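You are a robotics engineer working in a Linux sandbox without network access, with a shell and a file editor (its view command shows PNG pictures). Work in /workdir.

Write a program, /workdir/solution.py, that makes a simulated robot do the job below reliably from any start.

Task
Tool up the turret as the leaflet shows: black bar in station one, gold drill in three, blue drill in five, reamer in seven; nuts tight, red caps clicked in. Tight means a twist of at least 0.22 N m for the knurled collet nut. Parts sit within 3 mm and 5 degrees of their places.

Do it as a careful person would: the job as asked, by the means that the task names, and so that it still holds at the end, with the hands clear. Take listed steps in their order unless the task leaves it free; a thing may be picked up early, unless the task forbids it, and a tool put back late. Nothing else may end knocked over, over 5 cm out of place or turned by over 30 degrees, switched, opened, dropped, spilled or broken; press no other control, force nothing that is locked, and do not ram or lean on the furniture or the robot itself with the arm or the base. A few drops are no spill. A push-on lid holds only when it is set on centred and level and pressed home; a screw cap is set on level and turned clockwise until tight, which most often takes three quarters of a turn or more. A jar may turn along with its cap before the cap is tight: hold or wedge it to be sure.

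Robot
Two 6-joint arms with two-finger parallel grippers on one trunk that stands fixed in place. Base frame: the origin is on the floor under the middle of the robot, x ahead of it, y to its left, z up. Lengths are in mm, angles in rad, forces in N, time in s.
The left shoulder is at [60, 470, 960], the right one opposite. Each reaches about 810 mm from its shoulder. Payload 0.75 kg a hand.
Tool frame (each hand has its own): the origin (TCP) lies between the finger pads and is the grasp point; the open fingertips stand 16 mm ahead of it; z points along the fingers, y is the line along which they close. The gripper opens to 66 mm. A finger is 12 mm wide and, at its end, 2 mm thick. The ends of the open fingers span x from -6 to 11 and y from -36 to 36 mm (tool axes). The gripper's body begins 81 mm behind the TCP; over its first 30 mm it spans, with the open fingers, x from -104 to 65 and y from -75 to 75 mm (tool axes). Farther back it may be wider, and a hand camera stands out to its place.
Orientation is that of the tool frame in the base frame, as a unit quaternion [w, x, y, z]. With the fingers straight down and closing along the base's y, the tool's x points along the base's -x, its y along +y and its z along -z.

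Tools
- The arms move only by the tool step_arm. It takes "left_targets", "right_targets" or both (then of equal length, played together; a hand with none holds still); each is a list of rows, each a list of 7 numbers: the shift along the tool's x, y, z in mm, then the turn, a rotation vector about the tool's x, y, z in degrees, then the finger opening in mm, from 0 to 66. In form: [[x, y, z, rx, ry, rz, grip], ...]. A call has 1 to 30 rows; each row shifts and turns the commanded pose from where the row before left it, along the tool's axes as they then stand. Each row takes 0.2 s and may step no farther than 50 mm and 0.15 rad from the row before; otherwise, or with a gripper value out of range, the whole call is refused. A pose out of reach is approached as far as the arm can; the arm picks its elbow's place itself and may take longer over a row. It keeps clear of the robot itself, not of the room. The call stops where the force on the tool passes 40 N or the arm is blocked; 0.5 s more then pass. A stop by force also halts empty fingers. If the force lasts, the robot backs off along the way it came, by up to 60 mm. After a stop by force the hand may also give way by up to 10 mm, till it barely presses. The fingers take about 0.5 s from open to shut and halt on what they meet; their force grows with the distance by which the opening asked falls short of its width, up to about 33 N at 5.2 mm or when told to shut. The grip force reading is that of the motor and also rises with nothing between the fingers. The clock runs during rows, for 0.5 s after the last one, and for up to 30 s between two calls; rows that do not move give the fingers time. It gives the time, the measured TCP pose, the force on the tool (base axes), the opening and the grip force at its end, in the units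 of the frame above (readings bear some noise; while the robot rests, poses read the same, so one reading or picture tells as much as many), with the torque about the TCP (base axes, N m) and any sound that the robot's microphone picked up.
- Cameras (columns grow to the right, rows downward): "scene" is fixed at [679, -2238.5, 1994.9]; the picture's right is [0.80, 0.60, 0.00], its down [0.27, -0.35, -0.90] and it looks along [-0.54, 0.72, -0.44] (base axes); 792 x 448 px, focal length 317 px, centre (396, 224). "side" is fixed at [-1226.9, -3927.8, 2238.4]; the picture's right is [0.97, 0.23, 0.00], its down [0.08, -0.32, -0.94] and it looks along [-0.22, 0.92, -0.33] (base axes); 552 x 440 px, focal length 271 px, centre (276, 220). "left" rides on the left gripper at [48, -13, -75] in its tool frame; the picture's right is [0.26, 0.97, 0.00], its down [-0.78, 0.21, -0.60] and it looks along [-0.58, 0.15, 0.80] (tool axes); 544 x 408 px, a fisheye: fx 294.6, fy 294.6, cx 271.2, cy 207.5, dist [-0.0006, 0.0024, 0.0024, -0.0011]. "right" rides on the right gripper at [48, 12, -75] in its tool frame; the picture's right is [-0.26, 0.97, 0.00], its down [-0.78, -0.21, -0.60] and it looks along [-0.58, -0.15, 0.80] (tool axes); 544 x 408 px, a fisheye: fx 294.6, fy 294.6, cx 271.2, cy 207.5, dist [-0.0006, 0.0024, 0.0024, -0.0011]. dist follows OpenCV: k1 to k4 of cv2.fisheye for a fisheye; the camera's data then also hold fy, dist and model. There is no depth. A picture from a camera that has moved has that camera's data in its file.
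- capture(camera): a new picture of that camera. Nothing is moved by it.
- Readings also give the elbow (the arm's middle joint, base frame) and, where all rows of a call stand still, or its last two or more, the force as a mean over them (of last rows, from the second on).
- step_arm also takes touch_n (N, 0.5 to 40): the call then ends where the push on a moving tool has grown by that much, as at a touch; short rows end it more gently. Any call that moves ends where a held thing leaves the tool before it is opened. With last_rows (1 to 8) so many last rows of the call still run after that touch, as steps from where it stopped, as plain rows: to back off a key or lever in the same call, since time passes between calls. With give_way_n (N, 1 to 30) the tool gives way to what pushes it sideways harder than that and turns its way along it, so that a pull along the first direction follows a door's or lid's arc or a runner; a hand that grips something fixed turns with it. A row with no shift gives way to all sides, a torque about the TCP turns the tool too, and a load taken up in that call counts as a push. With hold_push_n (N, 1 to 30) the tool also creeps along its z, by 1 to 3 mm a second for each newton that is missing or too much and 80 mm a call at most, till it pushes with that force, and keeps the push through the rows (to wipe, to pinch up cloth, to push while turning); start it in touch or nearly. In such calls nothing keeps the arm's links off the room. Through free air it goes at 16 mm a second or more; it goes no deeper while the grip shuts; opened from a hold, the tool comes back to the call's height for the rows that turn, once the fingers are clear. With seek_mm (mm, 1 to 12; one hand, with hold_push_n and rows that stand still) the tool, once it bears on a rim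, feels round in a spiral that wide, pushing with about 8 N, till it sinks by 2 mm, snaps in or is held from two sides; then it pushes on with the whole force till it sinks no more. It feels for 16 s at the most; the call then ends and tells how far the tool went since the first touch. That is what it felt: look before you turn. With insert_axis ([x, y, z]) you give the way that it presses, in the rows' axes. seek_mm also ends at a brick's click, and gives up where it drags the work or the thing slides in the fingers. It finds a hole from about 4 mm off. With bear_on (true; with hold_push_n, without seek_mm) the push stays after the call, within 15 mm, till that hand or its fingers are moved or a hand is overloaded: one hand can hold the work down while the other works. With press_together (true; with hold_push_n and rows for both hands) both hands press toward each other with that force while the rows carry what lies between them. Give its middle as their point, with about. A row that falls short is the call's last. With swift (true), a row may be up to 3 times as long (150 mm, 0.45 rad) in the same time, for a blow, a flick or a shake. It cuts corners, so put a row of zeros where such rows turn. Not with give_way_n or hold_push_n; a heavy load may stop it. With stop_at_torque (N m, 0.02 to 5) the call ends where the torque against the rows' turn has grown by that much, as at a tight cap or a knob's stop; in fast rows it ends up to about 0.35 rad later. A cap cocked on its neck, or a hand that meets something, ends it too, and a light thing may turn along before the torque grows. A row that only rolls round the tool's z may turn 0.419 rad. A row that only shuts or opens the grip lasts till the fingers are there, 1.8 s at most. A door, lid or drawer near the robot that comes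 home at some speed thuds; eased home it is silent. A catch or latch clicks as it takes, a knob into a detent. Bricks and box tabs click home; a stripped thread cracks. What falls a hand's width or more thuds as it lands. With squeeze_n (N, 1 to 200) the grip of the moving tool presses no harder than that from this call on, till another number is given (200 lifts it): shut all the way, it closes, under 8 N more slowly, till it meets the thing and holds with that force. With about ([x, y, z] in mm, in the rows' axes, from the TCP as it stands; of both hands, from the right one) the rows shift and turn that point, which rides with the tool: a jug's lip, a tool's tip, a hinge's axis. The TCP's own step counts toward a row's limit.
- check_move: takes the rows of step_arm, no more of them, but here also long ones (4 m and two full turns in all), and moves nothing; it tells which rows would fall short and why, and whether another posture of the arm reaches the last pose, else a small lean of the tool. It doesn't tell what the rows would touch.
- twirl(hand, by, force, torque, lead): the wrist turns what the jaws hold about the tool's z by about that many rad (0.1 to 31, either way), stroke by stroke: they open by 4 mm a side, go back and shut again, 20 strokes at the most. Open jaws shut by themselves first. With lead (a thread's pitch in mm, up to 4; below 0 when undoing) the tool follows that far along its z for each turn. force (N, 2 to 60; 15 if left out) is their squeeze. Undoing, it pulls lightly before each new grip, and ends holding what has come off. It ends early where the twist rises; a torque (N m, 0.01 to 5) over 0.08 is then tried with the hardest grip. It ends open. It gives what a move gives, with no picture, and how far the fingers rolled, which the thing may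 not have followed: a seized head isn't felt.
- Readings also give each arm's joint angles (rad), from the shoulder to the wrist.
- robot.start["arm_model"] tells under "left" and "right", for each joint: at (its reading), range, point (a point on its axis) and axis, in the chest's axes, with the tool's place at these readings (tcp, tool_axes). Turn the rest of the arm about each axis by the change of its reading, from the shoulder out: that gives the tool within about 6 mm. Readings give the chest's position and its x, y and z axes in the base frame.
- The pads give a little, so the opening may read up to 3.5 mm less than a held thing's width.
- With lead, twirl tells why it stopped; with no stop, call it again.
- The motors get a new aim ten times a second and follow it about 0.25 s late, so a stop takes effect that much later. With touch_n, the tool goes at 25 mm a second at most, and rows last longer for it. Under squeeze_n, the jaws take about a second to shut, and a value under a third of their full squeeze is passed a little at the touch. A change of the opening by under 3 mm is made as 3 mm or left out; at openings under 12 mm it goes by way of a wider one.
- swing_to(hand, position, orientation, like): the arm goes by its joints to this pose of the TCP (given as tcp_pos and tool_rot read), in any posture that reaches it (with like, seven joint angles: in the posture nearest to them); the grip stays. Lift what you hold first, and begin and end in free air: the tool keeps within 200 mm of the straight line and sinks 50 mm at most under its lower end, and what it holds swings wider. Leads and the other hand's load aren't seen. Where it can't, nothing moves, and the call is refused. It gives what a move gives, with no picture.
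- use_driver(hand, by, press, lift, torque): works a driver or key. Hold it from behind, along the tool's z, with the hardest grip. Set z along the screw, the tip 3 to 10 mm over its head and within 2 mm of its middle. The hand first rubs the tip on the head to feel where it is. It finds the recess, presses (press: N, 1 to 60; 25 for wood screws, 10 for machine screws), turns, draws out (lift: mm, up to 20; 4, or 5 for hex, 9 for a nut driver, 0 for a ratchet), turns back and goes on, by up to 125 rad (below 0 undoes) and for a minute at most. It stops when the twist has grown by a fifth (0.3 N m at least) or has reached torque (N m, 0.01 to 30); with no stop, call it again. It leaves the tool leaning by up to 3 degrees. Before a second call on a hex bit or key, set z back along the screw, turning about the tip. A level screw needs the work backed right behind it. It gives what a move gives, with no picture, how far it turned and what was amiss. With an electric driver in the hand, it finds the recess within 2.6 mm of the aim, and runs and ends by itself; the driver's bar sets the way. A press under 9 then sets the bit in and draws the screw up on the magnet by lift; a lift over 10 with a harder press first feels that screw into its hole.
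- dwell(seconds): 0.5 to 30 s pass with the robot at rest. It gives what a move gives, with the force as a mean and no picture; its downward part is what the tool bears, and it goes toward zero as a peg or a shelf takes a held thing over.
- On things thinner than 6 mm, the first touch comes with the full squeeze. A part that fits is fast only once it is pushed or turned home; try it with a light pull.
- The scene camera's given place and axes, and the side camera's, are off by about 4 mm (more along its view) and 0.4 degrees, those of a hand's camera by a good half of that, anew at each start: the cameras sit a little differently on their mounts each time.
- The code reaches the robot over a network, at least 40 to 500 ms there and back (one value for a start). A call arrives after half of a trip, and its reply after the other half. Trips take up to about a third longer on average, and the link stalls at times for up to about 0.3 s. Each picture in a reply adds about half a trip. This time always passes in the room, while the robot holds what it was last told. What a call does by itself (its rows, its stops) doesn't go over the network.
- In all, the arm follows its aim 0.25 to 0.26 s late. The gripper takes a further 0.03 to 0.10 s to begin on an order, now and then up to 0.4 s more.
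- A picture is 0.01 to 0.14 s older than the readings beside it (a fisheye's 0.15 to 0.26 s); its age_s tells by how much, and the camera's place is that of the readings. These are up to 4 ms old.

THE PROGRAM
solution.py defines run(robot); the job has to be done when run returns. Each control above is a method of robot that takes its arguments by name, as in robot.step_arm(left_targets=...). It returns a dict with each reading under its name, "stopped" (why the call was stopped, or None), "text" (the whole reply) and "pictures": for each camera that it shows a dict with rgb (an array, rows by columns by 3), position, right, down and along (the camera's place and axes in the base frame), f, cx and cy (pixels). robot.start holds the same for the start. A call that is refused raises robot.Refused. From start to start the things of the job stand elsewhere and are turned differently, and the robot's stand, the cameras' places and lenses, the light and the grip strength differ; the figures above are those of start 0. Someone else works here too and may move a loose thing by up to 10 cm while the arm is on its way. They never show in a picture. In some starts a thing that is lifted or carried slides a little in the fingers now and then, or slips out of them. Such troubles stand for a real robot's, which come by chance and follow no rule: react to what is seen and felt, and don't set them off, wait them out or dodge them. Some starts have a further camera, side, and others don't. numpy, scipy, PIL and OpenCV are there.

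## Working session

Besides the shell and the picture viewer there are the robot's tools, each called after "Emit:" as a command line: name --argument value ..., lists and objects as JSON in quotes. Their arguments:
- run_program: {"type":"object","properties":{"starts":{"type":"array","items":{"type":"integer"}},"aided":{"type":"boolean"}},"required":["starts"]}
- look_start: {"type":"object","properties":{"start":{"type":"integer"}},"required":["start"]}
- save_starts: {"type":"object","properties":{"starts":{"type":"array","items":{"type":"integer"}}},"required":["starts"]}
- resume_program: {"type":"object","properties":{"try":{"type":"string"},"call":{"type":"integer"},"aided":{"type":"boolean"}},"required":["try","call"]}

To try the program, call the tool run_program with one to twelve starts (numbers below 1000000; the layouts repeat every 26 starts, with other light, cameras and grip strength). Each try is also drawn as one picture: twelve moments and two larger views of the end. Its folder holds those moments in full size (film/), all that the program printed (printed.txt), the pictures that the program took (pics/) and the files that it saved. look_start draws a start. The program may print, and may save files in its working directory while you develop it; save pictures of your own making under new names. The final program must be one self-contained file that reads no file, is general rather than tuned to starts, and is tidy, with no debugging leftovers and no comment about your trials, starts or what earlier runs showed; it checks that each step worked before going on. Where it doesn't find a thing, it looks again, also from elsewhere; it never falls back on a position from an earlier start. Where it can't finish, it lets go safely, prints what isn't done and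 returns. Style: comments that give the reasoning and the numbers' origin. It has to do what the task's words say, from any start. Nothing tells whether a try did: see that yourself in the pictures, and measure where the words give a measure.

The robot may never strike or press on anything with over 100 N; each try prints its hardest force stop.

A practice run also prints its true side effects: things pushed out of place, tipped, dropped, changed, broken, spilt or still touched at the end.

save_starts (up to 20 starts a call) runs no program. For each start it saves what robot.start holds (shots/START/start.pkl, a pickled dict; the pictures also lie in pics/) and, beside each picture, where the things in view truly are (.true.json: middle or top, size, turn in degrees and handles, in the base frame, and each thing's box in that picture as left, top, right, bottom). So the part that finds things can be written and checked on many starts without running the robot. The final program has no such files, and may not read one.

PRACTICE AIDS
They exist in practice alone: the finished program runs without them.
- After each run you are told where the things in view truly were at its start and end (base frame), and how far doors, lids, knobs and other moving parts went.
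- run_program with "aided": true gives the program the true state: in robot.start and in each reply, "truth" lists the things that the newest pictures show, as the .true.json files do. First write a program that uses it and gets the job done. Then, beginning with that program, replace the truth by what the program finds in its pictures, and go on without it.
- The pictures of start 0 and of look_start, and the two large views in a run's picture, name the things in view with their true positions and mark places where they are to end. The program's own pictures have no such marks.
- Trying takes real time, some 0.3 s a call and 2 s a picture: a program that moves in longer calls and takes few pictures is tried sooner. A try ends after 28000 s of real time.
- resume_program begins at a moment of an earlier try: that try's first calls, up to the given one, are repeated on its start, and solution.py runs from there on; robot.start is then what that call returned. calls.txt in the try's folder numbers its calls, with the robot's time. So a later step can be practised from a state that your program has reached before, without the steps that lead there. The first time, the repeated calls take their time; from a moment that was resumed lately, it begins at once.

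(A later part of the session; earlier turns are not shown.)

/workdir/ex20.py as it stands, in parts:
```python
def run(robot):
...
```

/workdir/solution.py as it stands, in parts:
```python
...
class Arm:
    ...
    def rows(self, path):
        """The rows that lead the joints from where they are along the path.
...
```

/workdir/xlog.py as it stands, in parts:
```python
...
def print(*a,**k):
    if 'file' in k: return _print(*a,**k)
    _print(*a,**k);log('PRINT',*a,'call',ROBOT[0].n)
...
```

```bash
cd /workdir; cat src/f_rig*
```

```text
# ----------------------------------------------------------------------------- driving the arms
class Trouble(Exception):
    """A step did not come out as it should."""


OPEN = 66.0


def slack(q):
    """How far each joint's command has to be ahead of it before friction lets it go.

    Read off the joints' lag in either direction and taken a quarter low, since too much would
    make the arm overshoot. The shoulder's grows with its load, that is with the wrist's reach.
    """
    reach = (about_y(q[1]) @ UPPER_ARM)[0] + FOREARM * math.sin(q[1] + q[2])
    return np.array([2.6, 0.022 * reach, 3.0, 0.5, 1.0, 2.5]) * 1e-3


def pace(q):
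    """The longest row, in mm. A stretched arm magnifies its joints' drag into a force reading of
    27 N at rest; at full speed that would pass the 40 N at which a move is stopped."""
    return float(np.clip(45 * (q[2] - 0.45), 10, 40))


def frame(position, axes):
    return Pose(position, Rotation.from_matrix(np.array(axes, float).T).as_matrix())


def picture_pose(picture):
    return frame(picture["position"], [picture[name] for name in ("right", "down", "along")])


def refined(hand, q, pose):
    """Joint readings, sharpened by a reading of the tool's pose; both are rounded."""
    J = jacobian(hand, q) / spread(0.2, 0.06)[:, None]
    miss = forward(hand, q).step_to(pose) / spread(0.2, 0.06)
    return q + np.linalg.solve(J.T @ J + np.eye(6) / (0.15 * DEG) ** 2, J.T @ miss)


class Arm:
    def __init__(self, hand):
        self.hand = hand
        self.way = np.zeros(6)  # the direction in which each joint last went
        self.grip = OPEN
        self.load = None
        self.aim = None  # while it feels its way or presses: the posture that its command stands for
        self.q = self.opening = self.force = self.moment = None
        self.resting = True

    @property
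    def origin(self):
        """The posture that the next move is reckoned from."""
        return self.q if self.aim is None else self.aim

    @property
    def lead(self):
        """How far the command has gone on without the tool."""
        return forward(self.hand, self.origin).p - forward(self.hand, self.q).p

    def read(self, reply):
        w, *xyz = reply[f"{self.hand}_tool_rot"]
        pose = Pose(reply[f"{self.hand}_tcp_pos"], Rotation.from_quat([*xyz, w]).as_matrix())
        self.q = refined(self.hand, np.array(reply[f"{self.hand}_joint angles"])[REAL_JOINTS], pose)
        self.opening = reply[f"{self.hand}_gripper_width"]
        self.force, self.moment = (np.array(reply[f"{self.hand}_{name}"]) for name in ("contact_force", "moment"))

    def row(self, shift=(0, 0, 0), rotation=(0, 0, 0)):
        return [float(v) for v in (*shift, *np.degrees(rotation), self.grip)]

    def rows(self, path):
        """The rows that lead the joints from where they are along the path.

        Each joint's command leads by its slack, so that it sets off at once when it turns back.
        """
        rows, q = [], self.origin
        command = forward(self.hand, q + self.way * slack(q))
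        for goal in path:
            self.way = np.where(np.abs(goal - q) > 0.6e-3, np.sign(goal - q), self.way)
            count = 1
            while True:
                poses = [command] + [forward(self.hand, posture + self.way * slack(posture))
                                     for posture in np.linspace(q, goal, count + 1)[1:]]
                moves = [a.inv() @ b for a, b in zip(poses, poses[1:])]
                size = max(max(norm(m.p) / min(pace(q), pace(goal)), norm(turn_of(m.R)) / 0.13) for m in moves)
                if size <= 1:
                    break
                count = max(count + 1, math.ceil(count * min(size, 6)))
            rows += [self.row(m.p, turn_of(m.R)) for m in moves]
            command, q = poses[-1], goal
        return rows


class Rig:
    """The robot's controls, in true poses."""

    def __init__(self, robot):
        self.robot = robot
        self.arms = {hand: Arm(hand) for hand in HANDS}
        self.reply = None
        self.clicks = 0
        self.read(robot.start)
        self.calibration = Calibration()

    def read(self, reply):
        self.reply = reply
        self.clicks += any(sound in str(reply.get("heard")) for sound in ("snap", "click"))
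        for arm in self.arms.values():
            arm.read(reply)
        return reply

    def tool(self, hand):
        return self.calibration.tool(hand, self.arms[hand].q)

    def send(self, hand, rows):
        for first in range(0, len(rows), 30):
            try:
                reply = self.read(self.robot.step_arm(**{f"{hand}_targets": rows[first:first + 30]}))
            except self.robot.Refused as refusal:
                raise Trouble(f"a move of the {hand} arm was refused: {refusal}") from refusal
            if reply["stopped"]:
                self.arms[hand].aim = None
                raise Trouble(f"the {hand} arm was {reply['stopped']}")
        self.arms[hand].resting = not any(rows[-1][:6])

    def follow(self, hand, path, rest=0, pressing=False):
        """Leads the arm along a path of postures.

        In free air the next move starts from where this one truly ends, which makes up for sag
        and friction. Against a thing that would pile up the push, so there it starts from the aim.
        """
        arm = self.arms[hand]
        self.send(hand, arm.rows(path) + [arm.row()] * rest)
        arm.aim = path[-1] if pressing else None

    def line(self, hand, start, end, spacing=12.0):
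        """The postures along a straight move of the tool, without the first."""
        step = start.step_to(end)
        count = math.ceil(max(norm(step[:3]) / spacing, norm(step[3:]) / 0.1, 1e-6))
        path = [self.calibration.joints(hand, start.nudged(step * k / count)) for k in range(1, count + 1)]
        if any(map(beyond_reserve, path)):
            raise Trouble(f"the {hand} arm cannot follow a straight line there")
        return path

    def glide(self, hand, goal, spacing=12.0, rest=0, pressing=False):
        start = self.calibration.tool(hand, self.arms[hand].origin)
        self.follow(hand, self.line(hand, start, goal, spacing), rest=rest, pressing=pressing)

    def shift(self, hand, move):
        """Shifts the command without turning it: any turn jogs the wrist by some 4 mrad."""
        arm = self.arms[hand]
        start = forward(hand, arm.origin)
        goal = inverse(hand, start.shifted(move))
        if beyond_reserve(goal):
            raise Trouble(f"the {hand} arm is at the end of its reach")
        count = max(1, math.ceil(norm(move) / 5))
        self.send(hand, [arm.row(start.R.T @ move / count)] * count + [arm.row()])
        arm.way = np.where(np.abs(goal - arm.origin) > 1.5e-3, np.sign(goal - arm.origin), arm.way)
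        arm.aim = goal

    def settle(self, hand, goal, point, within=(0.8, 1.5), tries=6):
        """Brings a point of the tool to its place in the goal pose, within so much (level, in height).

        The joints stick and slip, so each try ends a little differently; returns the last miss.
        """
        for attempt in range(tries + 1):
            before = self.tool(hand)(point)
            miss = before - goal(point)
            if attempt == tries or (norm(miss[:2]) < within[0] + 0.1 * attempt and abs(miss[2]) < within[1] + 0.2 * attempt):
                return miss
            self.glide(hand, goal, rest=1, pressing=True)
            if attempt and norm(miss) > 4 and norm(self.tool(hand)(point) - before) < 0.15 * norm(miss):
                raise Trouble(f"something is in the way of the {hand} hand")
            self.arms[hand].aim = None

    def relax(self, hand):
        """Takes back what the command presses with, so that the hand stays put when it opens."""
        arm = self.arms[hand]
        if norm(arm.lead) > 2:
            way = arm.way
            self.shift(hand, -arm.lead)
            arm.way = way
        arm.aim = None

    def set_grip(self, hand, opening):
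        arm = self.arms[hand]
        arm.grip = float(np.clip(opening, 0, OPEN))
        self.send(hand, [arm.row()])

    def picture(self, hand):
        arm = self.arms[hand]
        if not arm.resting:
            # A picture is a quarter of a second older than the readings that go with it.
            self.send(hand, [arm.row()])
        picture = self.robot.capture(camera=hand)["pictures"][hand]
        # The picture's own pose is the finest reading of the arm that there is.
        arm.q = refined(hand, arm.q, picture_pose(picture) @ MOUNTS[hand].inv())
        return View(hand, picture, arm.q, arm.opening)

    def balls(self, hand, q=None, opening=None):
        """The arm with its hand and load, as balls in the base frame."""
        arm = self.arms[hand]
        q = arm.q if q is None else q
        tool, places, _ = links(hand, q + self.calibration.arm(hand)[:6])
        own = hand_balls(hand, arm.opening if opening is None else opening)
        if arm.load:
            own = np.vstack([own, placed(arm.load.kind.balls, arm.load.grasp)])
        return placed(np.vstack([placed(own, tool), link_balls(places)]), self.calibration.trunks[hand])

    def other_arm(self, hand):
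        balls = self.balls(OTHER[hand])
        # The robot keeps a wide berth of its own from the other arm, and stops short within it.
        return Balls("other arm", balls[balls[:, 3] > 8] + [0, 0, 0, 15])

    def route(self, hand, goal, solids):
        """A path of postures to the goal that keeps clear: the straight one, else over the top."""
        start = self.arms[hand].q
        solids = solids + [self.other_arm(hand)]
        ends = [clearance(self.balls(hand, q), solids) for q in (start, goal)]
        best = None
        for first, last in ((0, 0), (40, 40), (90, 90), (0, 90), (90, 0), (150, 150), (230, 230), (310, 310)):
            path = [start] + [raised(hand, q, up) for q, up in ((start, first), (goal, last)) if up] + [goal]
            postures = between(path)
            spare = math.inf
            for q in postures:
                # On the move the arm trails and cuts corners by up to 20 mm; near the ends, where
                # it is slow, it has only to keep the gap that it has there.
                gone = [norm(forward(hand, q).p - forward(hand, end).p) for end in (start, goal)]
                needed = min(22.0, *(gap - 1.5 + 0.15 * way for gap, way in zip(ends, gone)))
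                spare = min(spare, clearance(self.balls(hand, q), solids) - needed)
                if best and spare < best[0]:
                    break
            if spare >= 0:
                return path[1:]
            if best is None or spare > best[0]:
                best = spare, path[1:]
        if best[0] < -8:
            raise Trouble(f"the {hand} arm has no clear way")
        return best[1]

    def travel(self, hand, goal, solids, rest=0):
        if beyond_reserve(goal):
            raise Trouble(f"the {hand} arm does not reach there")
        path = [self.arms[hand].q] + self.route(hand, goal, solids)
        # The last twentieth goes in a row of its own, so that the arm does not swing past.
        self.follow(hand, between(path[:-1] + [goal + 0.05 * (path[-2] - goal), goal], 0.5), rest=rest)
```

```bash
cd /workdir; cat > t40.py <<'EOF'
import resource, signal, sys, pickle, numpy as np
resource.setrlimit(resource.RLIMIT_AS,(2_000_000_000,)*2)
import subprocess; subprocess.run("python3 build.py xlog.py ex20.py",shell=True)
import solution as S
a=S.Arm("left")
a.q=np.array([0.3,-0.1,0.6,0.0,1.5,0.3]); a.way=np.ones(6)
signal.alarm(8)
print(len(a.rows([a.q-0.1])))
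EOF
timeout 60 python3 t40.py; echo rc $?; cat build.py; cat xlog.py; cat ex20.py; cat ex14.py
```

```text
40
rc 0
import glob,sys
def source(extra=()):
    return ''.join(open(f).read() for f in sorted(glob.glob('/workdir/src/*.py'))+list(extra))
if __name__=='__main__':
    open('/workdir/solution.py','w').write(source(sys.argv[1:]))


import pickle,time
np.set_printoptions(precision=1,suppress=True,linewidth=200)
LOGF=open('log.txt','w')
ROBOT=[None]
def log(*a): print(*a,file=LOGF,flush=True)
class Spy:
    def __init__(s,robot): s._r=robot; s.start=robot.start; s.Refused=robot.Refused; s.n=0; s.last=robot.start; s.truth=[]; s.O=None; ROBOT[0]=s; s.moves=[]
    def __getattr__(s,name):
        def f(**k):
            r=getattr(s._r,name)(**k); s.n+=1; s.last=r
            if name=='capture': s.truth=r.get('truth') or []
            if r.get('stopped') or r.get('heard'): log('      !!',s.n,r.get('stopped'),r.get('heard'))
            if s.O is None:
                d=[t for t in s.truth if t['name']=='twist drill']
                if d: d=d[0]['centre'];s.O=np.array([round((d[0]-60)/5)*5,round((d[1]+192.5)/10)*10,740.])
            return r
        return f
SAVED=[];SERVO=[]
def wrap_method(cls,name):
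    def deco(fn):
        old=getattr(cls,name)
        setattr(cls,name,lambda self,*a,**k: fn(old,self,*a,**k))
    return deco
def P2(p): return None if p is None else (p.p,p.R)
def P1(p): return None if p is None else Pose(*p)
@wrap_method(Scout,'look')
def _(old,self,hand):
    v=old(self,hand);B=self.bench.inv();R=ROBOT[0];load=self.rig.arms[hand].load
    pic=dict(R.last['pictures'][hand]);pic['jpg']=cv2.imencode('.jpg',pic.pop('rgb'),[cv2.IMWRITE_JPEG_QUALITY,96])[1]
    SAVED.append(dict(hand=hand,pic=pic,q=v.q,opening=v.opening,anchored=v.anchored,camera=P2(B@v.camera),
        mount=P2(self.calibration.mounts[hand]),bench=P2(self.bench),call=R.n,truth=R.truth,O=R.O,
        parts=[(p.kind.name,P2(B@p.pose)) for p in self.parts if p.pose],held=(load.kind.name,P2(load.grasp)) if load else None,
        other=B(v.blockers[0].points) if v.blockers else None,otherr=v.blockers[0].radii if v.blockers else None))
    v.index=len(SAVED)-1
    return v
def save_views(): pickle.dump(SAVED,open('views.pkl','wb'));pickle.dump(SERVO,open('servo.pkl','wb'))
KN={'boring holder':BORING_HOLDER,'collet holder':COLLET_HOLDER,'reducing sleeve':SLEEVE,'spring collet':COLLET,'knurled collet nut':NUT,'blanking cap':CAP,'twist drill':GOLD_DRILL,'boring bar':BLACK_BAR,'reamer':REAMER,'short spot drill':BLUE_DRILL}
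KINDS={k.name:k for k in KN.values()}
def vs_truth(sc,kind,pose):
    R=ROBOT[0]
    c=[t for t in R.truth if KN.get(t['name']) is kind]
    if not c or R.O is None: return ''
    p=sc.bench.inv()(pose(UP*kind.length/2))+R.O
    t=min(c,key=lambda t:norm(t['centre']-p));return 'T%s t%d/%d y%d'%(np.array(t['centre'])-p,t['tilt'],angle_between(pose.R[:,2],UP)/DEG+.5,t['yaw'])
@wrap_method(Rig,'follow')
def _(old,self,hand,path,*a,**k):
    arm=self.arms[hand];q0,aim,way=arm.q.copy(),arm.aim,arm.way.copy()
    try: old(self,hand,path,*a,**k)
    finally: SERVO.append(dict(hand=hand,q0=q0,aim=aim,way0=way,way=arm.way.copy(),goal=path[-1],n=len(path),q=arm.q.copy(),k=k,call=ROBOT[0].n,F=arm.force,M=arm.moment,load=arm.load and arm.load.kind.name))
@wrap_method(Scout,'confirm')
def _(old,self,part,views):
    p0=part.pose;stands=angle_between(part.pose.R[:,2],UP)<.5*DEG
    f=self.refit(part,views,STANDING if stands else np.diag(spread([2,2,1],3)**2))
    log('  confirm v',[v.index for v in views],[int(v.anchored) for v in views],'a%.2f c%.2f'%(f.agrees,f.coloured),'d',f.pose.p-p0.p,vs_truth(self,part.kind,f.pose))
    old(self,part,views)
@wrap_method(Carry,'take')
def _(old,self,site,ap):
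    log('TAKE',self.kind.name,self.hand,'lean %.0f h%.0f spin %.0f open %.0f cost %.1f'%(self.hold.lean/DEG,self.hold.height,ap.spin/DEG,ap.opening,ap.cost),self.scout.bench.inv()(site.pose.p),'lift',site.lift,'call',ROBOT[0].n,'t',self.rig.reply['time'])
    old(self,site,ap)
@wrap_method(Carry,'put')
def _(old,self,site,ap):
    log(' PUT',self.scout.bench.inv()(site.pose.p),'spin %.0f cost %.1f'%(ap.spin/DEG,ap.cost),'lift',site.lift,'w',self.arm.opening,'call',ROBOT[0].n)
    old(self,site,ap)
@wrap_method(Carry,'look')
def _(old,self,*a):
    g=self.part.grasp;f=old(self,*a);g2=self.part.grasp;v=self.view
    log('  look%s v%d%s'%('@' if a else '',v.index,'' if v.anchored else '(free)'),'a%.2f n%d'%(f.agrees,f.count),'dfoot',v.tool.R@(g2.p-g.p),'dax %.1f'%(angle_between(g.R[:,2],g2.R[:,2])/DEG),'corr',self.scout.for_arm(v,v.tool).p-v.tool.p,
        *(['off',(v.tool@g2).p-self.site.mouth.point] if a else []),vs_truth(self.scout,self.kind,v.tool@g2))
    SAVED[-1]['held']=(self.kind.name,P2(g2))
    return f
@wrap_method(Carry,'find_mouth')
def _(old,self,m,pt):
    p=old(self,m,pt)
    if m.part: log('  mouth',p-pt,'a%.2f'%self.scout.refit(m.part,[self.view],SEATED).agrees,vs_truth(self.scout,m.part.kind,m.part.pose.shifted(p-pt)))
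    return p
TRACE=[None]
@wrap_method(Rig,'shift')
def _(old,self,hand,move):
    old(self,hand,move)
    if TRACE[0]: TRACE[0]()
def traced(name,ref):
    @wrap_method(Carry,name)
    def _(old,self,*a):
        out=[]
        def f():
            m=self.foot()-ref(self,*a);out.append('%.1f,%.1f,%.1f(%.0f)'%(*m,self.arm.lead[2]))
        f();TRACE[0]=f;r=None
        try: r=old(self,*a)
        finally: TRACE[0]=None;log('   '+name,r,' '.join(out),'F',self.arm.force,'lead',self.arm.lead,'call',ROBOT[0].n)
        return r
traced('feel_down',lambda s,p,*a:p);traced('lower',lambda s,*a:s.site.pose.p);traced('click_in',lambda s:s.site.pose.p)
@wrap_method(Job,'fit_at')
def _(old,self,step,views,*a):
    f=old(self,step,views,*a)
    if len(views)==1 or f.merit>.4: log(' AT',step,'v',[v.index for v in views],'a%.2f c%.2f n%d'%(f.agrees,f.coloured,f.count),self.scout.bench.inv()(f.pose.p)-station(step.number)*[1,1,0],'home',step.is_home(self.scout.bench,f.pose),vs_truth(self.scout,step.kind,f.pose),'t',self.rig.reply['time'])
    return f
@wrap_method(Job,'review')
def _(old,self,step,views):
    if step.part and step.ready:
        near=views_of(step.part.middle,views,self.scout.solids([step.part]));f=near and self.scout.refit(step.part,near,SEATED)
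        if f: REV.append('%s%d %.2f/%d'%(step.kind.name[:3],step.number,f.merit,f.count))
    old(self,step,views)
    if step is self.steps[-1]: log('REVIEW',' '.join(REV));REV.clear()
REV=[]
@wrap_method(Job,'take_stock')
def _(old,self):
    old(self);log('STOCK missing',[k.name for k in self.scout.missing()],'odd',[(p.kind.name,self.scout.bench.inv()(p.middle).round(),round(angle_between(p.pose.R[:,2],UP)/DEG)) for p in self.loose if angle_between(p.pose.R[:,2],UP)>3*DEG],'call',ROBOT[0].n)
@wrap_method(Job,'set_aside')
def _(old,self,part):
    log('ASIDE',part.kind.name);r=old(self,part);log('ASIDE',r);return r
_print=print
def print(*a,**k):
    if 'file' in k: return _print(*a,**k)
    _print(*a,**k);log('PRINT',*a,'call',ROBOT[0].n)
@wrap_method(Spanner,'arrive')
def _(old,self):
    log('SPANNER',self.hand,self.part.kind.name,'lean %.0f spin %.0f'%(self.hold.lean/DEG,self.spin/DEG),'call',ROBOT[0].n);old(self)
    log('   ',vs_truth(self.scout,self.part.kind,self.part.pose),'w',self.rig.arms[self.hand].opening)
SP={}
@wrap_method(Spanner,'swing')
def _(old,self,a,b,*r,**k):
    old(self,a,b,*r,**k);SP[self.hand]=self;arm=self.rig.arms[self.hand]
    if arm.grip==0:
        o=self.rig.arms[OTHER[self.hand]];tw=(o.moment+cross((self.rig.tool(o.hand).p-self.part.pose.p)/1000,o.force))[2]
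        log('   swing %.0f>%.0f'%(a/DEG,b/DEG),'got %.1f'%(wrap(heading(self.rig.tool(self.hand).R[:,1])-heading(self.tool(b).R[:,1]))/DEG),self.rig.tool(self.hand)(self.hold.pad)-self.tool(b)(self.hold.pad),'F',arm.force,'tw %.2f'%self.twist(),*(['other %.2f'%tw,o.force] if o.grip==0 else []))
def dump_state(job,tag):
    sc=job.scout;c=sc.calibration;R=ROBOT[0]
    st=dict(x=c.x,guess=c.guess,doubt=c.doubt,bench=P2(c.bench),sight=[(h,q,P2(s),i) for h,q,s,i in c.sightings],ms=[(h,P2(m),i) for h,m,i in c.mount_sightings],
      parts=[(p.kind.name,P2(p.pose),P2(p.grasp),job.steps.index(p.step) if p.step else None) for p in sc.parts],leaflet=P2(sc.leaflet),wood=sc.wood,O=R.O,done=[s.done for s in job.steps],
      arms={h:(a.way,a.grip,sc.parts.index(a.load) if a.load else None) for h,a in sc.rig.arms.items()})
    pickle.dump(st,open(f'state_{tag}.pkl','wb'));log('STATE',tag,'call',R.n,'t',sc.rig.reply['time'])
def load_state(job,path):
    sc=job.scout;st=pickle.load(open(path,'rb'));c=sc.calibration
    c.x,c.guess,c.doubt=st['x'],st['guess'],st['doubt'];c.sightings=[(h,q,P1(s),i) for h,q,s,i in st['sight']];c.mount_sightings=[(h,P1(m),i) for h,m,i in st['ms']]
    c.bench=P1(st['bench']);c.update();sc.parts=[]
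    for n,p,g,k in st['parts']:
        part=Part(KINDS[n],P1(p));part.grasp=P1(g);sc.parts.append(part)
        if k is not None: part.step=job.steps[k];part.step.part=part
    for s,d in zip(job.steps,st['done']): s.done=s.clicked=d
    sc.calibrated=True
    sc.leaflet=P1(st['leaflet']);sc.wood=st['wood'];ROBOT[0].O=st['O']
    for h,(w,g,l) in st['arms'].items():
        a=sc.rig.arms[h];a.way,a.grip,a.load=w,g,None if l is None else sc.parts[l]
@wrap_method(Job,'do')
def _(old,self,step):
    dump_state(self,str(self.steps.index(step))+'x'*step.failures);old(self,step)
def run(robot):
    R=Spy(robot);job=Job(R)
    try:
        job.scout.find_bench();log('bench',job.scout.bench.p,'call',R.n)
        job.take_stock();dump_state(job,'0')
        T={(t['name'],tuple(t['centre'])):t for d in SAVED for t in d['truth']};R.truth=list(T.values())
        worst=max((norm(np.array(min((t for t in R.truth if KN.get(t['name']) is p.kind),key=lambda t:norm(t['centre']-R.O-job.scout.bench.inv()(p.middle)))['centre'])-R.O-job.scout.bench.inv()(p.middle)),p.kind.name) for p in job.scout.parts)
        print('parts',len(job.scout.parts),'worst',worst,'views',len(SAVED),'MB',__import__('resource').getrusage(0).ru_maxrss//1024,'cpu',round(time.process_time()))
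        for p in job.scout.parts: log('  ',p.kind.name,job.scout.bench.inv()(p.middle),vs_truth(job.scout,p.kind,p.pose))
    except Trouble as t: print('TROUBLE',t)
    finally: save_views()
_run=run
def run(robot):
    global MOST_FAILURES
    MOST_FAILURES=3
    try: _run(Spy(robot))
    finally: save_views()
```

```bash
cd /workdir; cat src/a_geom src/b_vision 2>/dev/null || (ls src; cat src/a_geom* src/b_vision*)
```

```text
a_geom.py
b_vision.py
c_bench.py
d_parts.py
e_room.py
f_rig.py
g_find.py
h_eyes.py
i_plan.py
j_hands.py
k_job.py
import math
from functools import cached_property, lru_cache

import cv2
import numpy as np
from scipy.spatial.transform import Rotation

# Lengths are in mm and angles in rad, in the robot's base frame, unless a name says otherwise.
HANDS = ("left", "right")
OTHER = {"left": "right", "right": "left"}
UP = np.array([0.0, 0.0, 1.0])
DEG = math.pi / 180


# ---------------------------------------------------------------------------------- geometry
def norm(v):
    return math.sqrt(float(np.dot(v, v)))


def unit(v):
    return np.asarray(v, float) / (norm(v) + 1e-12)


def cross(a, b):
    a, b = np.asarray(a), np.asarray(b)
    return np.stack([a[..., 1] * b[..., 2] - a[..., 2] * b[..., 1],
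                     a[..., 2] * b[..., 0] - a[..., 0] * b[..., 2],
                     a[..., 0] * b[..., 1] - a[..., 1] * b[..., 0]], -1)


def wrap(a):
    return (a + math.pi) % (2 * math.pi) - math.pi


def angle_between(a, b):
    return math.atan2(norm(cross(a, b)), float(np.dot(a, b)))


def turn(w):
    """The rotation matrix of a rotation vector."""
    return cv2.Rodrigues(np.asarray(w, float))[0]


def turn_of(R):
    return Rotation.from_matrix(R).as_rotvec()


def turn_onto(a, b):
    """The least rotation that takes direction a to direction b."""
    axis = cross(a, b)
    return turn((unit(axis) if norm(axis) > 1e-9 else across(a)[0]) * angle_between(a, b))


def about_z(a):
    c, s = math.cos(a), math.sin(a)
    return np.array([[c, -s, 0], [s, c, 0], [0, 0, 1.0]])


def about_y(a):
    c, s = math.cos(a), math.sin(a)
    return np.array([[c, 0, s], [0, 1.0, 0], [-s, 0, c]])


def across(axis):
    """Two unit vectors square to the axis and to each other."""
    u = unit(cross(UP if abs(axis[2]) < 0.9 else [0, 1.0, 0], axis))
    return u, cross(axis, u)


def heading(v):
    return math.atan2(v[1], v[0])


def flat(a):
    return np.array([math.cos(a), math.sin(a), 0.0])


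class Pose:
    """A rigid frame: p is its origin, the columns of R are its axes."""

    def __init__(self, p, R=None):
        self.p = np.array(p, float)
        self.R = np.eye(3) if R is None else R

    def __matmul__(self, other):
        return Pose(self.p + self.R @ other.p, self.R @ other.R)

    def __call__(self, points):
        return np.asarray(points, float) @ self.R.T + self.p

    def inv(self):
        return Pose(-self.R.T @ self.p, self.R.T)

    def shifted(self, d):
        return Pose(self.p + d, self.R)

    def nudged(self, step):
        """Shifted by step[:3] and turned about its own origin by the rotation vector step[3:]."""
        return Pose(self.p + step[:3], turn(step[3:]) @ self.R)

    def turned(self, R, centre):
        return Pose(centre + R @ (self.p - centre), R @ self.R)

    def step_to(self, other):
        return np.r_[other.p - self.p, turn_of(other.R @ self.R.T)]


def aimed(towards, lean):
    """Tool axes with the fingers down, leaning so that they point towards that heading.

    The fingers close level. With a lean above 0 the camera is under the hand.
    """
    return about_z(towards) @ about_y(-lean) @ np.diag([-1.0, 1.0, -1.0])


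# -------------------------------------------------------------------------------- kinematics
# The links of robot.start["arm_model"], folded back to zero joint angles: a shoulder, an offset
# elbow and a wrist whose three axes meet. The arms are mirror images, hence the sign.
UPPER_ARM = np.array([59.6, 0.0, 300.0])
FOREARM, WRIST_TO_TCP = 300.0, 199.7
MIRROR = {"left": -1, "right": 1}
SHOULDER = {"left": np.array([60.0, 470.0, 960.0]), "right": np.array([60.0, -470.0, 960.0])}
REAL_JOINTS = [0, 1, 3, 4, 5, 6]  # the third of the seven readings is no joint
# Plans keep within the joints' ranges less a reserve, which is for the corrections on the way. The
# elbow and the wrist also keep from going straight, where a small move needs a large one of a joint.
JOINT_LOW = np.array([-1.9, -1.7, 0.38, -2.9, 0.20, -2.97])
JOINT_HIGH = np.array([1.9, 1.18, 2.95, 2.9, 2.14, 2.97])
JOINT_RESERVE = np.array([0.07, 0.07, 0.15, 0.07, 0.07, 0.07])


def links(hand, q):
    """The tool's pose, the joints' places (shoulder, elbow, wrist) and their six axes."""
    s = MIRROR[hand]
    R1 = about_z(s * q[0])
    R2 = R1 @ about_y(q[1])
    R3 = R2 @ about_y(q[2])
    R4 = R3 @ about_z(s * q[3])
    R6 = R4 @ about_y(q[4]) @ about_z(s * q[5])
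    elbow = SHOULDER[hand] + R2 @ UPPER_ARM
    wrist = elbow + R3[:, 2] * FOREARM
    axes = np.array([s * UP, R1[:, 1], R1[:, 1], s * R3[:, 2], R4[:, 1], s * R6[:, 2]])
    return Pose(wrist + R6[:, 2] * WRIST_TO_TCP, R6), np.array([SHOULDER[hand], elbow, wrist]), axes


def forward(hand, q):
    return links(hand, q)[0]


def jacobian(hand, q, point=None):
    """Shift of the point (the TCP if none is given) and turn of the tool for each joint."""
    tool, places, axes = links(hand, q)
    lever = (tool.p if point is None else point) - places[[0, 0, 1, 2, 2, 2]]
    return np.hstack([cross(axes, lever), axes]).T


def inverse(hand, pose):
    """The joint angles for a tool pose, elbow up and wrist bent down; None if it is too far."""
    s = MIRROR[hand]
    w = pose.p - pose.R[:, 2] * WRIST_TO_TCP - SHOULDER[hand]
    upper, offset = norm(UPPER_ARM), math.atan2(UPPER_ARM[0], UPPER_ARM[2])
    c = (w @ w - upper ** 2 - FOREARM ** 2) / (2 * upper * FOREARM)
    if abs(c) > 1:
        return None
    bend = math.acos(c)
    swing = heading(w)
    lift = (math.atan2(math.hypot(w[0], w[1]), w[2]) - offset
            - math.atan2(FOREARM * math.sin(bend), upper + FOREARM * c))
    M = (about_z(swing) @ about_y(lift + bend + offset)).T @ pose.R
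    return np.array([s * swing, lift, bend + offset, s * math.atan2(M[1, 2], M[0, 2]),
                     math.acos(max(-1.0, min(1.0, M[2, 2]))), s * math.atan2(M[2, 1], -M[2, 0])])


def joint_room(q):
    """How far the nearest joint is from the end of its usable range; below 0 outside it."""
    return -1.0 if q is None else float(min((q - JOINT_LOW).min(), (JOINT_HIGH - q).min()))


def beyond_reserve(q):
    return q is None or bool(((q < JOINT_LOW - JOINT_RESERVE) | (q > JOINT_HIGH + JOINT_RESERVE)).any())


# ------------------------------------------------------------------------------------ solids
class Prism:
    """An upright convex prism; corners go counter-clockwise in the frame of the pose."""

    def __init__(self, name, pose, corners, low, high):
        self.name, self.pose, self.low, self.high = name, pose, low, high
        self.corners = np.asarray(corners, float)
        sides = np.roll(self.corners, -1, 0) - self.corners
        out = np.c_[sides[:, 1], -sides[:, 0], np.zeros(len(sides))]
        out /= np.linalg.norm(out, axis=1)[:, None]
        self.normals = np.vstack([out, UP, -UP]) @ pose.R.T
        self.offsets = np.r_[(out[:, :2] * self.corners).sum(1), high, -low] + self.normals @ pose.p
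        middle = self.corners.mean(0)
        self.centre = pose([*middle, (low + high) / 2])
        self.reach = math.hypot(np.linalg.norm(self.corners - middle, axis=1).max(), (high - low) / 2)

    def distance(self, points):
        d = points @ self.normals.T - self.offsets
        side, top = d[..., :-2].max(-1), d[..., -2:].max(-1)
        return np.where((side > 0) & (top > 0), np.hypot(side, top), np.maximum(side, top))

    def hides(self, eye, points, grow=0.0):
        """Whether the line from the eye to each point passes through the solid."""
        gap = self.offsets + grow - self.normals @ eye
        rate = (points - eye) @ self.normals.T
        t = gap / np.where(np.abs(rate) < 1e-9, 1e-9, rate)
        enter = np.where(rate < 0, t, 0).max(-1)
        leave = np.where(rate >= 0, t, 1).min(-1)
        return np.maximum(enter, 0) < np.minimum(leave, 1)


class Rod:
    """A cylinder from the foot along the axis."""

    def __init__(self, name, foot, axis, length, radius):
        self.name, self.foot, self.axis, self.length, self.radius = name, foot, axis, length, radius
        self.centre = foot + axis * length / 2
        self.reach = math.hypot(radius, length / 2)

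    def distance(self, points):
        d = points - self.centre
        along = d @ self.axis
        side = np.sqrt(np.maximum((d * d).sum(-1) - along ** 2, 0)) - self.radius
        end = np.abs(along) - self.length / 2
        return np.where((side > 0) & (end > 0), np.hypot(side, end), np.maximum(side, end))

    def hides(self, eye, points, grow=0.0):
        e, d = eye - self.centre, points - eye
        e_along, d_along = e @ self.axis, d @ self.axis
        d_along = np.where(np.abs(d_along) < 1e-9, 1e-9, d_along)
        a = np.maximum((d * d).sum(-1) - d_along ** 2, 1e-9)
        b = d @ e - d_along * e_along
        disc = b * b - a * (e @ e - e_along ** 2 - (self.radius + grow) ** 2)
        root = np.sqrt(np.maximum(disc, 0))
        half = self.length / 2 + grow
        t1, t2 = (-half - e_along) / d_along, (half - e_along) / d_along
        enter = np.maximum(np.maximum((-b - root) / a, np.minimum(t1, t2)), 0)
        leave = np.minimum(np.minimum((-b + root) / a, np.maximum(t1, t2)), 1)
        return (disc > 0) & (enter < leave)


def rectangle(x0, x1, y0, y1):
    return [(x0, y0), (x1, y0), (x1, y1), (x0, y1)]


def hidden(solids, eye, points, grow=0.0):
    out = np.zeros(points.shape[:-1], bool)
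    if out.size == 0:
        return out
    cloud = points.reshape(-1, 3)
    middle = cloud.mean(0)
    spread = np.sqrt(((cloud - middle) ** 2).sum(1).max())
    sight = middle - eye
    for solid in solids:
        t = min(1.0, max(0.0, (solid.centre - eye) @ sight / (sight @ sight)))
        if norm(eye + t * sight - solid.centre) < solid.reach + spread + 2 * abs(grow):
            out |= solid.hides(eye, points, grow)
    return out


# ------------------------------------------------------------------------------------ camera
# Where each camera is meant to sit on its hand: the figures of the robot's description, with one
# more digit from the pictures' own data.
MOUNTS = {hand: Pose([47.75, 12.65 * s, -74.5], Rotation.from_matrix(np.array(
    [[-0.2567 * s, 0.9665, 0], [-0.7751, -0.2060 * s, -0.5972], [-0.5773, -0.1532 * s, 0.8020]]).T).as_matrix())
    for hand, s in MIRROR.items()}


class Lens:
    """OpenCV's fisheye model, in the camera's own axes (right, down, along)."""

    def __init__(self, picture):
        self.f = np.array([picture["f"], picture.get("fy", picture["f"])], float)
        self.c = np.array([picture["cx"], picture["cy"]], float)
        self.k = [float(k) for k in picture["dist"]]
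        self.height, self.width = picture["rgb"].shape[:2]

    def _stretch(self, theta):
        t, k = theta * theta, self.k
        return 1 + t * (k[0] + t * (k[1] + t * (k[2] + t * k[3])))

    def project(self, points):
        r = np.hypot(points[..., 0], points[..., 1]) + 1e-9
        theta = np.arctan2(r, points[..., 2])
        scale = theta * self._stretch(np.minimum(theta, 1.3)) / r
        return points[..., :2] * scale[..., None] * self.f + self.c

    def rays(self, pixels):
        d = (np.asarray(pixels, float) - self.c) / self.f
        bent = np.hypot(d[..., 0], d[..., 1]) + 1e-9
        theta = bent / self._stretch(bent / self._stretch(bent))
        return np.concatenate([d * (np.sin(theta) / bent)[..., None], np.cos(theta)[..., None]], -1)


def sample(image, pixels, how=cv2.INTER_LINEAR):
    """The image's values at an array of pixel places; 0 outside it."""
    places = np.ascontiguousarray(pixels, np.float32).reshape(-1, 2)
    count = len(places)
    padded = np.zeros((count // 1024 + 1, 1024, 2), np.float32)
    padded.reshape(-1, 2)[:count] = np.clip(places, -1e4, 1e4)
    values = cv2.remap(image, padded, None, how).reshape(padded.size // 2, -1)[:count]
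    return values.reshape(pixels.shape[:-1] + image.shape[2:])


# One finger as convex pieces (blade, knuckle, foot), in tool axes with y counted outward from the
# jaw. Triangulated from the hand cameras' pictures, with the opening as the base line.
TIP_BACK, TIP_FRONT, TIP_OUTER = np.array([(-1.1, 0, 16.3), (8.7, 0.05, 16.4), (8.55, 1.7, 16.8)])
BLADE_HEEL, BLADE_RIDGE = np.array([(-27.4, 7.3, -54.8), (14.0, 14.3, -11.2)])
FINGER_PIECES = [
    np.array([TIP_BACK, TIP_FRONT, TIP_OUTER, BLADE_HEEL, BLADE_RIDGE, (-24, 20, -55), (18, 5.5, -41), (20, 27, -41.5)]),
    np.array([(17.5 + 10 * math.cos(a), y, -49.5 + 10 * math.sin(a)) for y in (6.3, 26.8) for a in np.arange(12) / 1.9]),
    np.array([(x, y, z) for x, z in ((-27, -55), (22, -55), (26, -72), (-20, -78)) for y in (7, 29)], float)]


def finger_points(points, side, opening):
    return (points + [0, opening / 2, 0]) * [1, side, 1]


class View:
    """A hand camera's picture, with the camera's true pose as well as it is known."""

    def __init__(self, hand, picture, q, opening):
        self.hand, self.q, self.opening = hand, q, opening
        self.lens = Lens(picture)
        self.rgb = np.ascontiguousarray(picture["rgb"][..., :3], np.uint8)
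        self.camera = self.tool = self.free = None
        self.blockers = []  # the other arm and the load, which hide what is behind them
        self.anchored = False

    @property
    def image(self):
        return smoothed(self)

    @cached_property
    def blurred(self):
        return cv2.GaussianBlur(self.rgb, (0, 0), 1.0)

    def place(self, camera, mount):
        self.camera, self.tool = camera, camera @ mount.inv()

    def mask_fingers(self, mount, margin=4):
        """Marks as free the pixels that show neither a finger nor the lens's dark rim."""
        lens = self.lens
        free = np.zeros((lens.height, lens.width), np.uint8)
        cv2.circle(free, (round(lens.c[0]), round(lens.c[1])), round(1.04 * lens.f[0]), 1, -1)
        share = np.linspace(0, 1, 7)[:, None, None, None]
        for side in (-1, 1):
            for piece in FINGER_PIECES:
                corners = mount.inv()(finger_points(piece, side, self.opening))
                # Straight edges bow in a fisheye, so points along them go into the outline too.
                cloud = (corners[:, None] * share + corners[None] * (1 - share)).reshape(-1, 3)
                cv2.fillConvexPoly(free, cv2.convexHull(np.round(lens.project(cloud)).astype(np.int32)), 0)
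        disc = cv2.getStructuringElement(cv2.MORPH_ELLIPSE, (2 * margin + 1, 2 * margin + 1))
        self.free = cv2.erode(free, disc, borderValue=0)

    def project(self, points, camera=None):
        camera = camera or self.camera
        return self.lens.project((np.asarray(points, float) - camera.p) @ camera.R)

    def shows(self, points):
        return sample(self.free, self.project(points), cv2.INTER_NEAREST) > 0

    def on_level(self, pixels, z):
        rays = self.lens.rays(pixels) @ self.camera.R.T
        return self.camera.p + rays * ((z - self.camera.p[2]) / np.minimum(rays[..., 2], -1e-3))[..., None]


@lru_cache(maxsize=8)
def smoothed(view):
    """The picture without its grain. The root curve keeps edges between dark things in play."""
    return cv2.GaussianBlur(np.float32(255 * (np.arange(256) / 255) ** 0.75)[view.rgb], (0, 0), 0.7)


# ------------------------------------------------------------------------------ edge fitting
class Edges:
    """Points on a model's edges.

    way is the edge's direction; side leads from the edge into the darker surface, and is zero
    where either side may be the darker one.
    """

    def __init__(self, points, way, side=None):
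        self.points, self.way = np.asarray(points, float), np.asarray(way, float)
        self.side = np.zeros_like(self.points) if side is None else np.asarray(side, float)

    def __len__(self):
        return len(self.points)

    def __getitem__(self, keep):
        return Edges(self.points[keep], self.way[keep], self.side[keep])

    def moved(self, pose):
        return Edges(pose(self.points), self.way @ pose.R.T, self.side @ pose.R.T)

    @staticmethod
    def joined(many):
        return Edges(*(np.vstack([np.zeros((0, 3))] + [getattr(e, name) for e in many])
                       for name in ("points", "way", "side")))

    @staticmethod
    def line(a, b, spacing, side=(0, 0, 0)):
        a, b = np.asarray(a, float), np.asarray(b, float)
        n = max(2, round(norm(b - a) / spacing))
        share = (np.arange(n)[:, None] + 0.5) / n
        return Edges(a + share * (b - a), np.tile(unit(b - a), (n, 1)), np.tile(side, (n, 1)))

    @staticmethod
    def circle(centre, radius, count, dark_inside=0, axis=UP):
        u, v = across(axis)
        a = np.arange(count)[:, None] * 2 * math.pi / count
        out = np.cos(a) * u + np.sin(a) * v
        return Edges(centre + radius * out, np.cos(a) * v - np.sin(a) * u, -dark_inside * out)


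def finger_edges(opening):
    """The edges of the fingers that stand out against what lies behind: end, back and ridge."""
    lines = []
    for side in (-1, 1):
        inside = finger_points(np.array([4.0, 5.0, -7.0]), side, opening)
        for a, b, first, last in ((TIP_BACK, TIP_FRONT, 0.15, 0.85), (TIP_BACK, BLADE_HEEL, 0.03, 0.75),
                                  (TIP_OUTER, BLADE_RIDGE, 0.05, 0.95)):
            a, b = finger_points(a + np.outer([first, last], b - a), side, opening)
            lines.append(Edges.line(a, b, 1.0, inside - (a + b) / 2))
    return Edges.joined(lines)


def edge_frames(view, camera, edges):
    """Each point's pixel, the edge's normal there, and the shift along that normal for each mm."""
    pixels = view.project(edges.points, camera)
    slope = (view.project(edges.points[:, None] + 0.05 * np.eye(3), camera) - pixels[:, None]) / 0.05
    way = np.einsum("nk,nkd->nd", edges.way, slope)
    way /= np.linalg.norm(way, axis=1)[:, None] + 1e-9
    normal = np.c_[-way[:, 1], way[:, 0]]
    return pixels, normal, np.einsum("nkd,nd->nk", slope, normal)


def find_edges(view, camera, edges, reach, masked=True):
    """Looks across each model edge for the picture's edge, up to reach pixels each way.

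    Returns its offset in pixels, a weight from 0 to 1, the pixels for each mm that the point
    moves, and whether the point could be looked at.
    """
    pixels, normal, gain = edge_frames(view, camera, edges)
    steps = np.arange(-math.ceil(reach) - 2, math.ceil(reach) + 3, dtype=float)
    places = pixels[:, None] + steps[:, None] * normal[:, None]
    along = np.c_[normal[:, 1], -normal[:, 0]][:, None]
    profile = sum(sample(view.image, places + k * along) for k in (-1.0, 0.0, 1.0)) / 3
    change = (profile[:, 2:] - profile[:, :-2]) / 2
    strength = np.sqrt((change ** 2).mean(2))
    darker = np.sign((edges.side * gain).sum(1))[:, None]
    strength = np.where(darker * change.mean(2) > 0, 0, strength)
    free = view.free if masked else np.ones_like(view.free)
    clear = sample(free, places[:, 1:-1], cv2.INTER_NEAREST) > 0
    before, middle, after = strength[:, :-2], strength[:, 1:-1], strength[:, 2:]
    peak = (middle >= before) & (middle > after) & clear[:, 1:-1]
    # The root keeps a strong stray edge from outbidding the near one.
    merit = np.where(peak, np.sqrt(middle) * np.exp(-0.5 * (steps[2:-2] / (0.7 * reach)) ** 2), 0)
    rows, best = np.arange(len(pixels)), merit.argmax(1)
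    a, b, c = before[rows, best], middle[rows, best], after[rows, best]
    offset = steps[2:-2][best] + np.clip(0.5 * (a - c) / np.minimum(a - 2 * b + c, -1e-6), -0.5, 0.5)
    seen = clear[:, clear.shape[1] // 2]
    # Grain gives slopes of up to 1.5 levels a pixel; from 7.5 on an edge counts in full.
    weight = np.clip((b - 1.5) / 6, 0, 1) * (merit[rows, best] > 0) * seen
    return offset, weight, gain, seen


EDGE_NOISE = 1.0  # pixels; more than one point's scatter, as neighbours share their errors


def robust_step(rows, offset, weight, scale, prior, prior_step):
    """Least squares for rows @ step = offset with a prior, far points counting less and less.

    Returns the step, and the information matrix and vector that the edges alone give.
    """
    step = np.zeros(rows.shape[1])
    for width in (2 * scale, scale, scale):
        w = weight / (1 + ((offset - rows @ step) / width) ** 2) ** 2 / EDGE_NOISE ** 2
        information, vector = (rows.T * w) @ rows, (rows.T * w) @ offset
        step = np.linalg.solve(information + prior, vector + prior @ prior_step)
    return step, information, vector


def agreement(offset, weight, seen):
    """The share of the points in view that lie on an edge of the picture."""
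    return float((np.minimum(2 * weight, 1) * np.exp(-0.5 * (offset / 0.9) ** 2)).sum() / max(seen.sum(), 1))


def fit_camera(view, camera, doubt, edges, reaches, start=None, masked=True):
    """Moves the camera till the edges fall on those of its picture.

    Returns the pose, the edges' information about it, their agreement and how many were in view.
    """
    prior, fitted = np.linalg.inv(doubt), start or camera
    for reach in reaches:
        offset, weight, gain, seen = find_edges(view, fitted, edges, reach, masked)
        rows = -np.hstack([gain, cross(edges.points - fitted.p, gain)])
        step, information, vector = robust_step(rows, offset, weight, 0.4 * reach, prior, fitted.step_to(camera))
        fitted = fitted.nudged(step)
    pull = vector - information @ step
    return fitted, (information, pull), agreement(offset - rows @ step, weight, seen), int(seen.sum())
```

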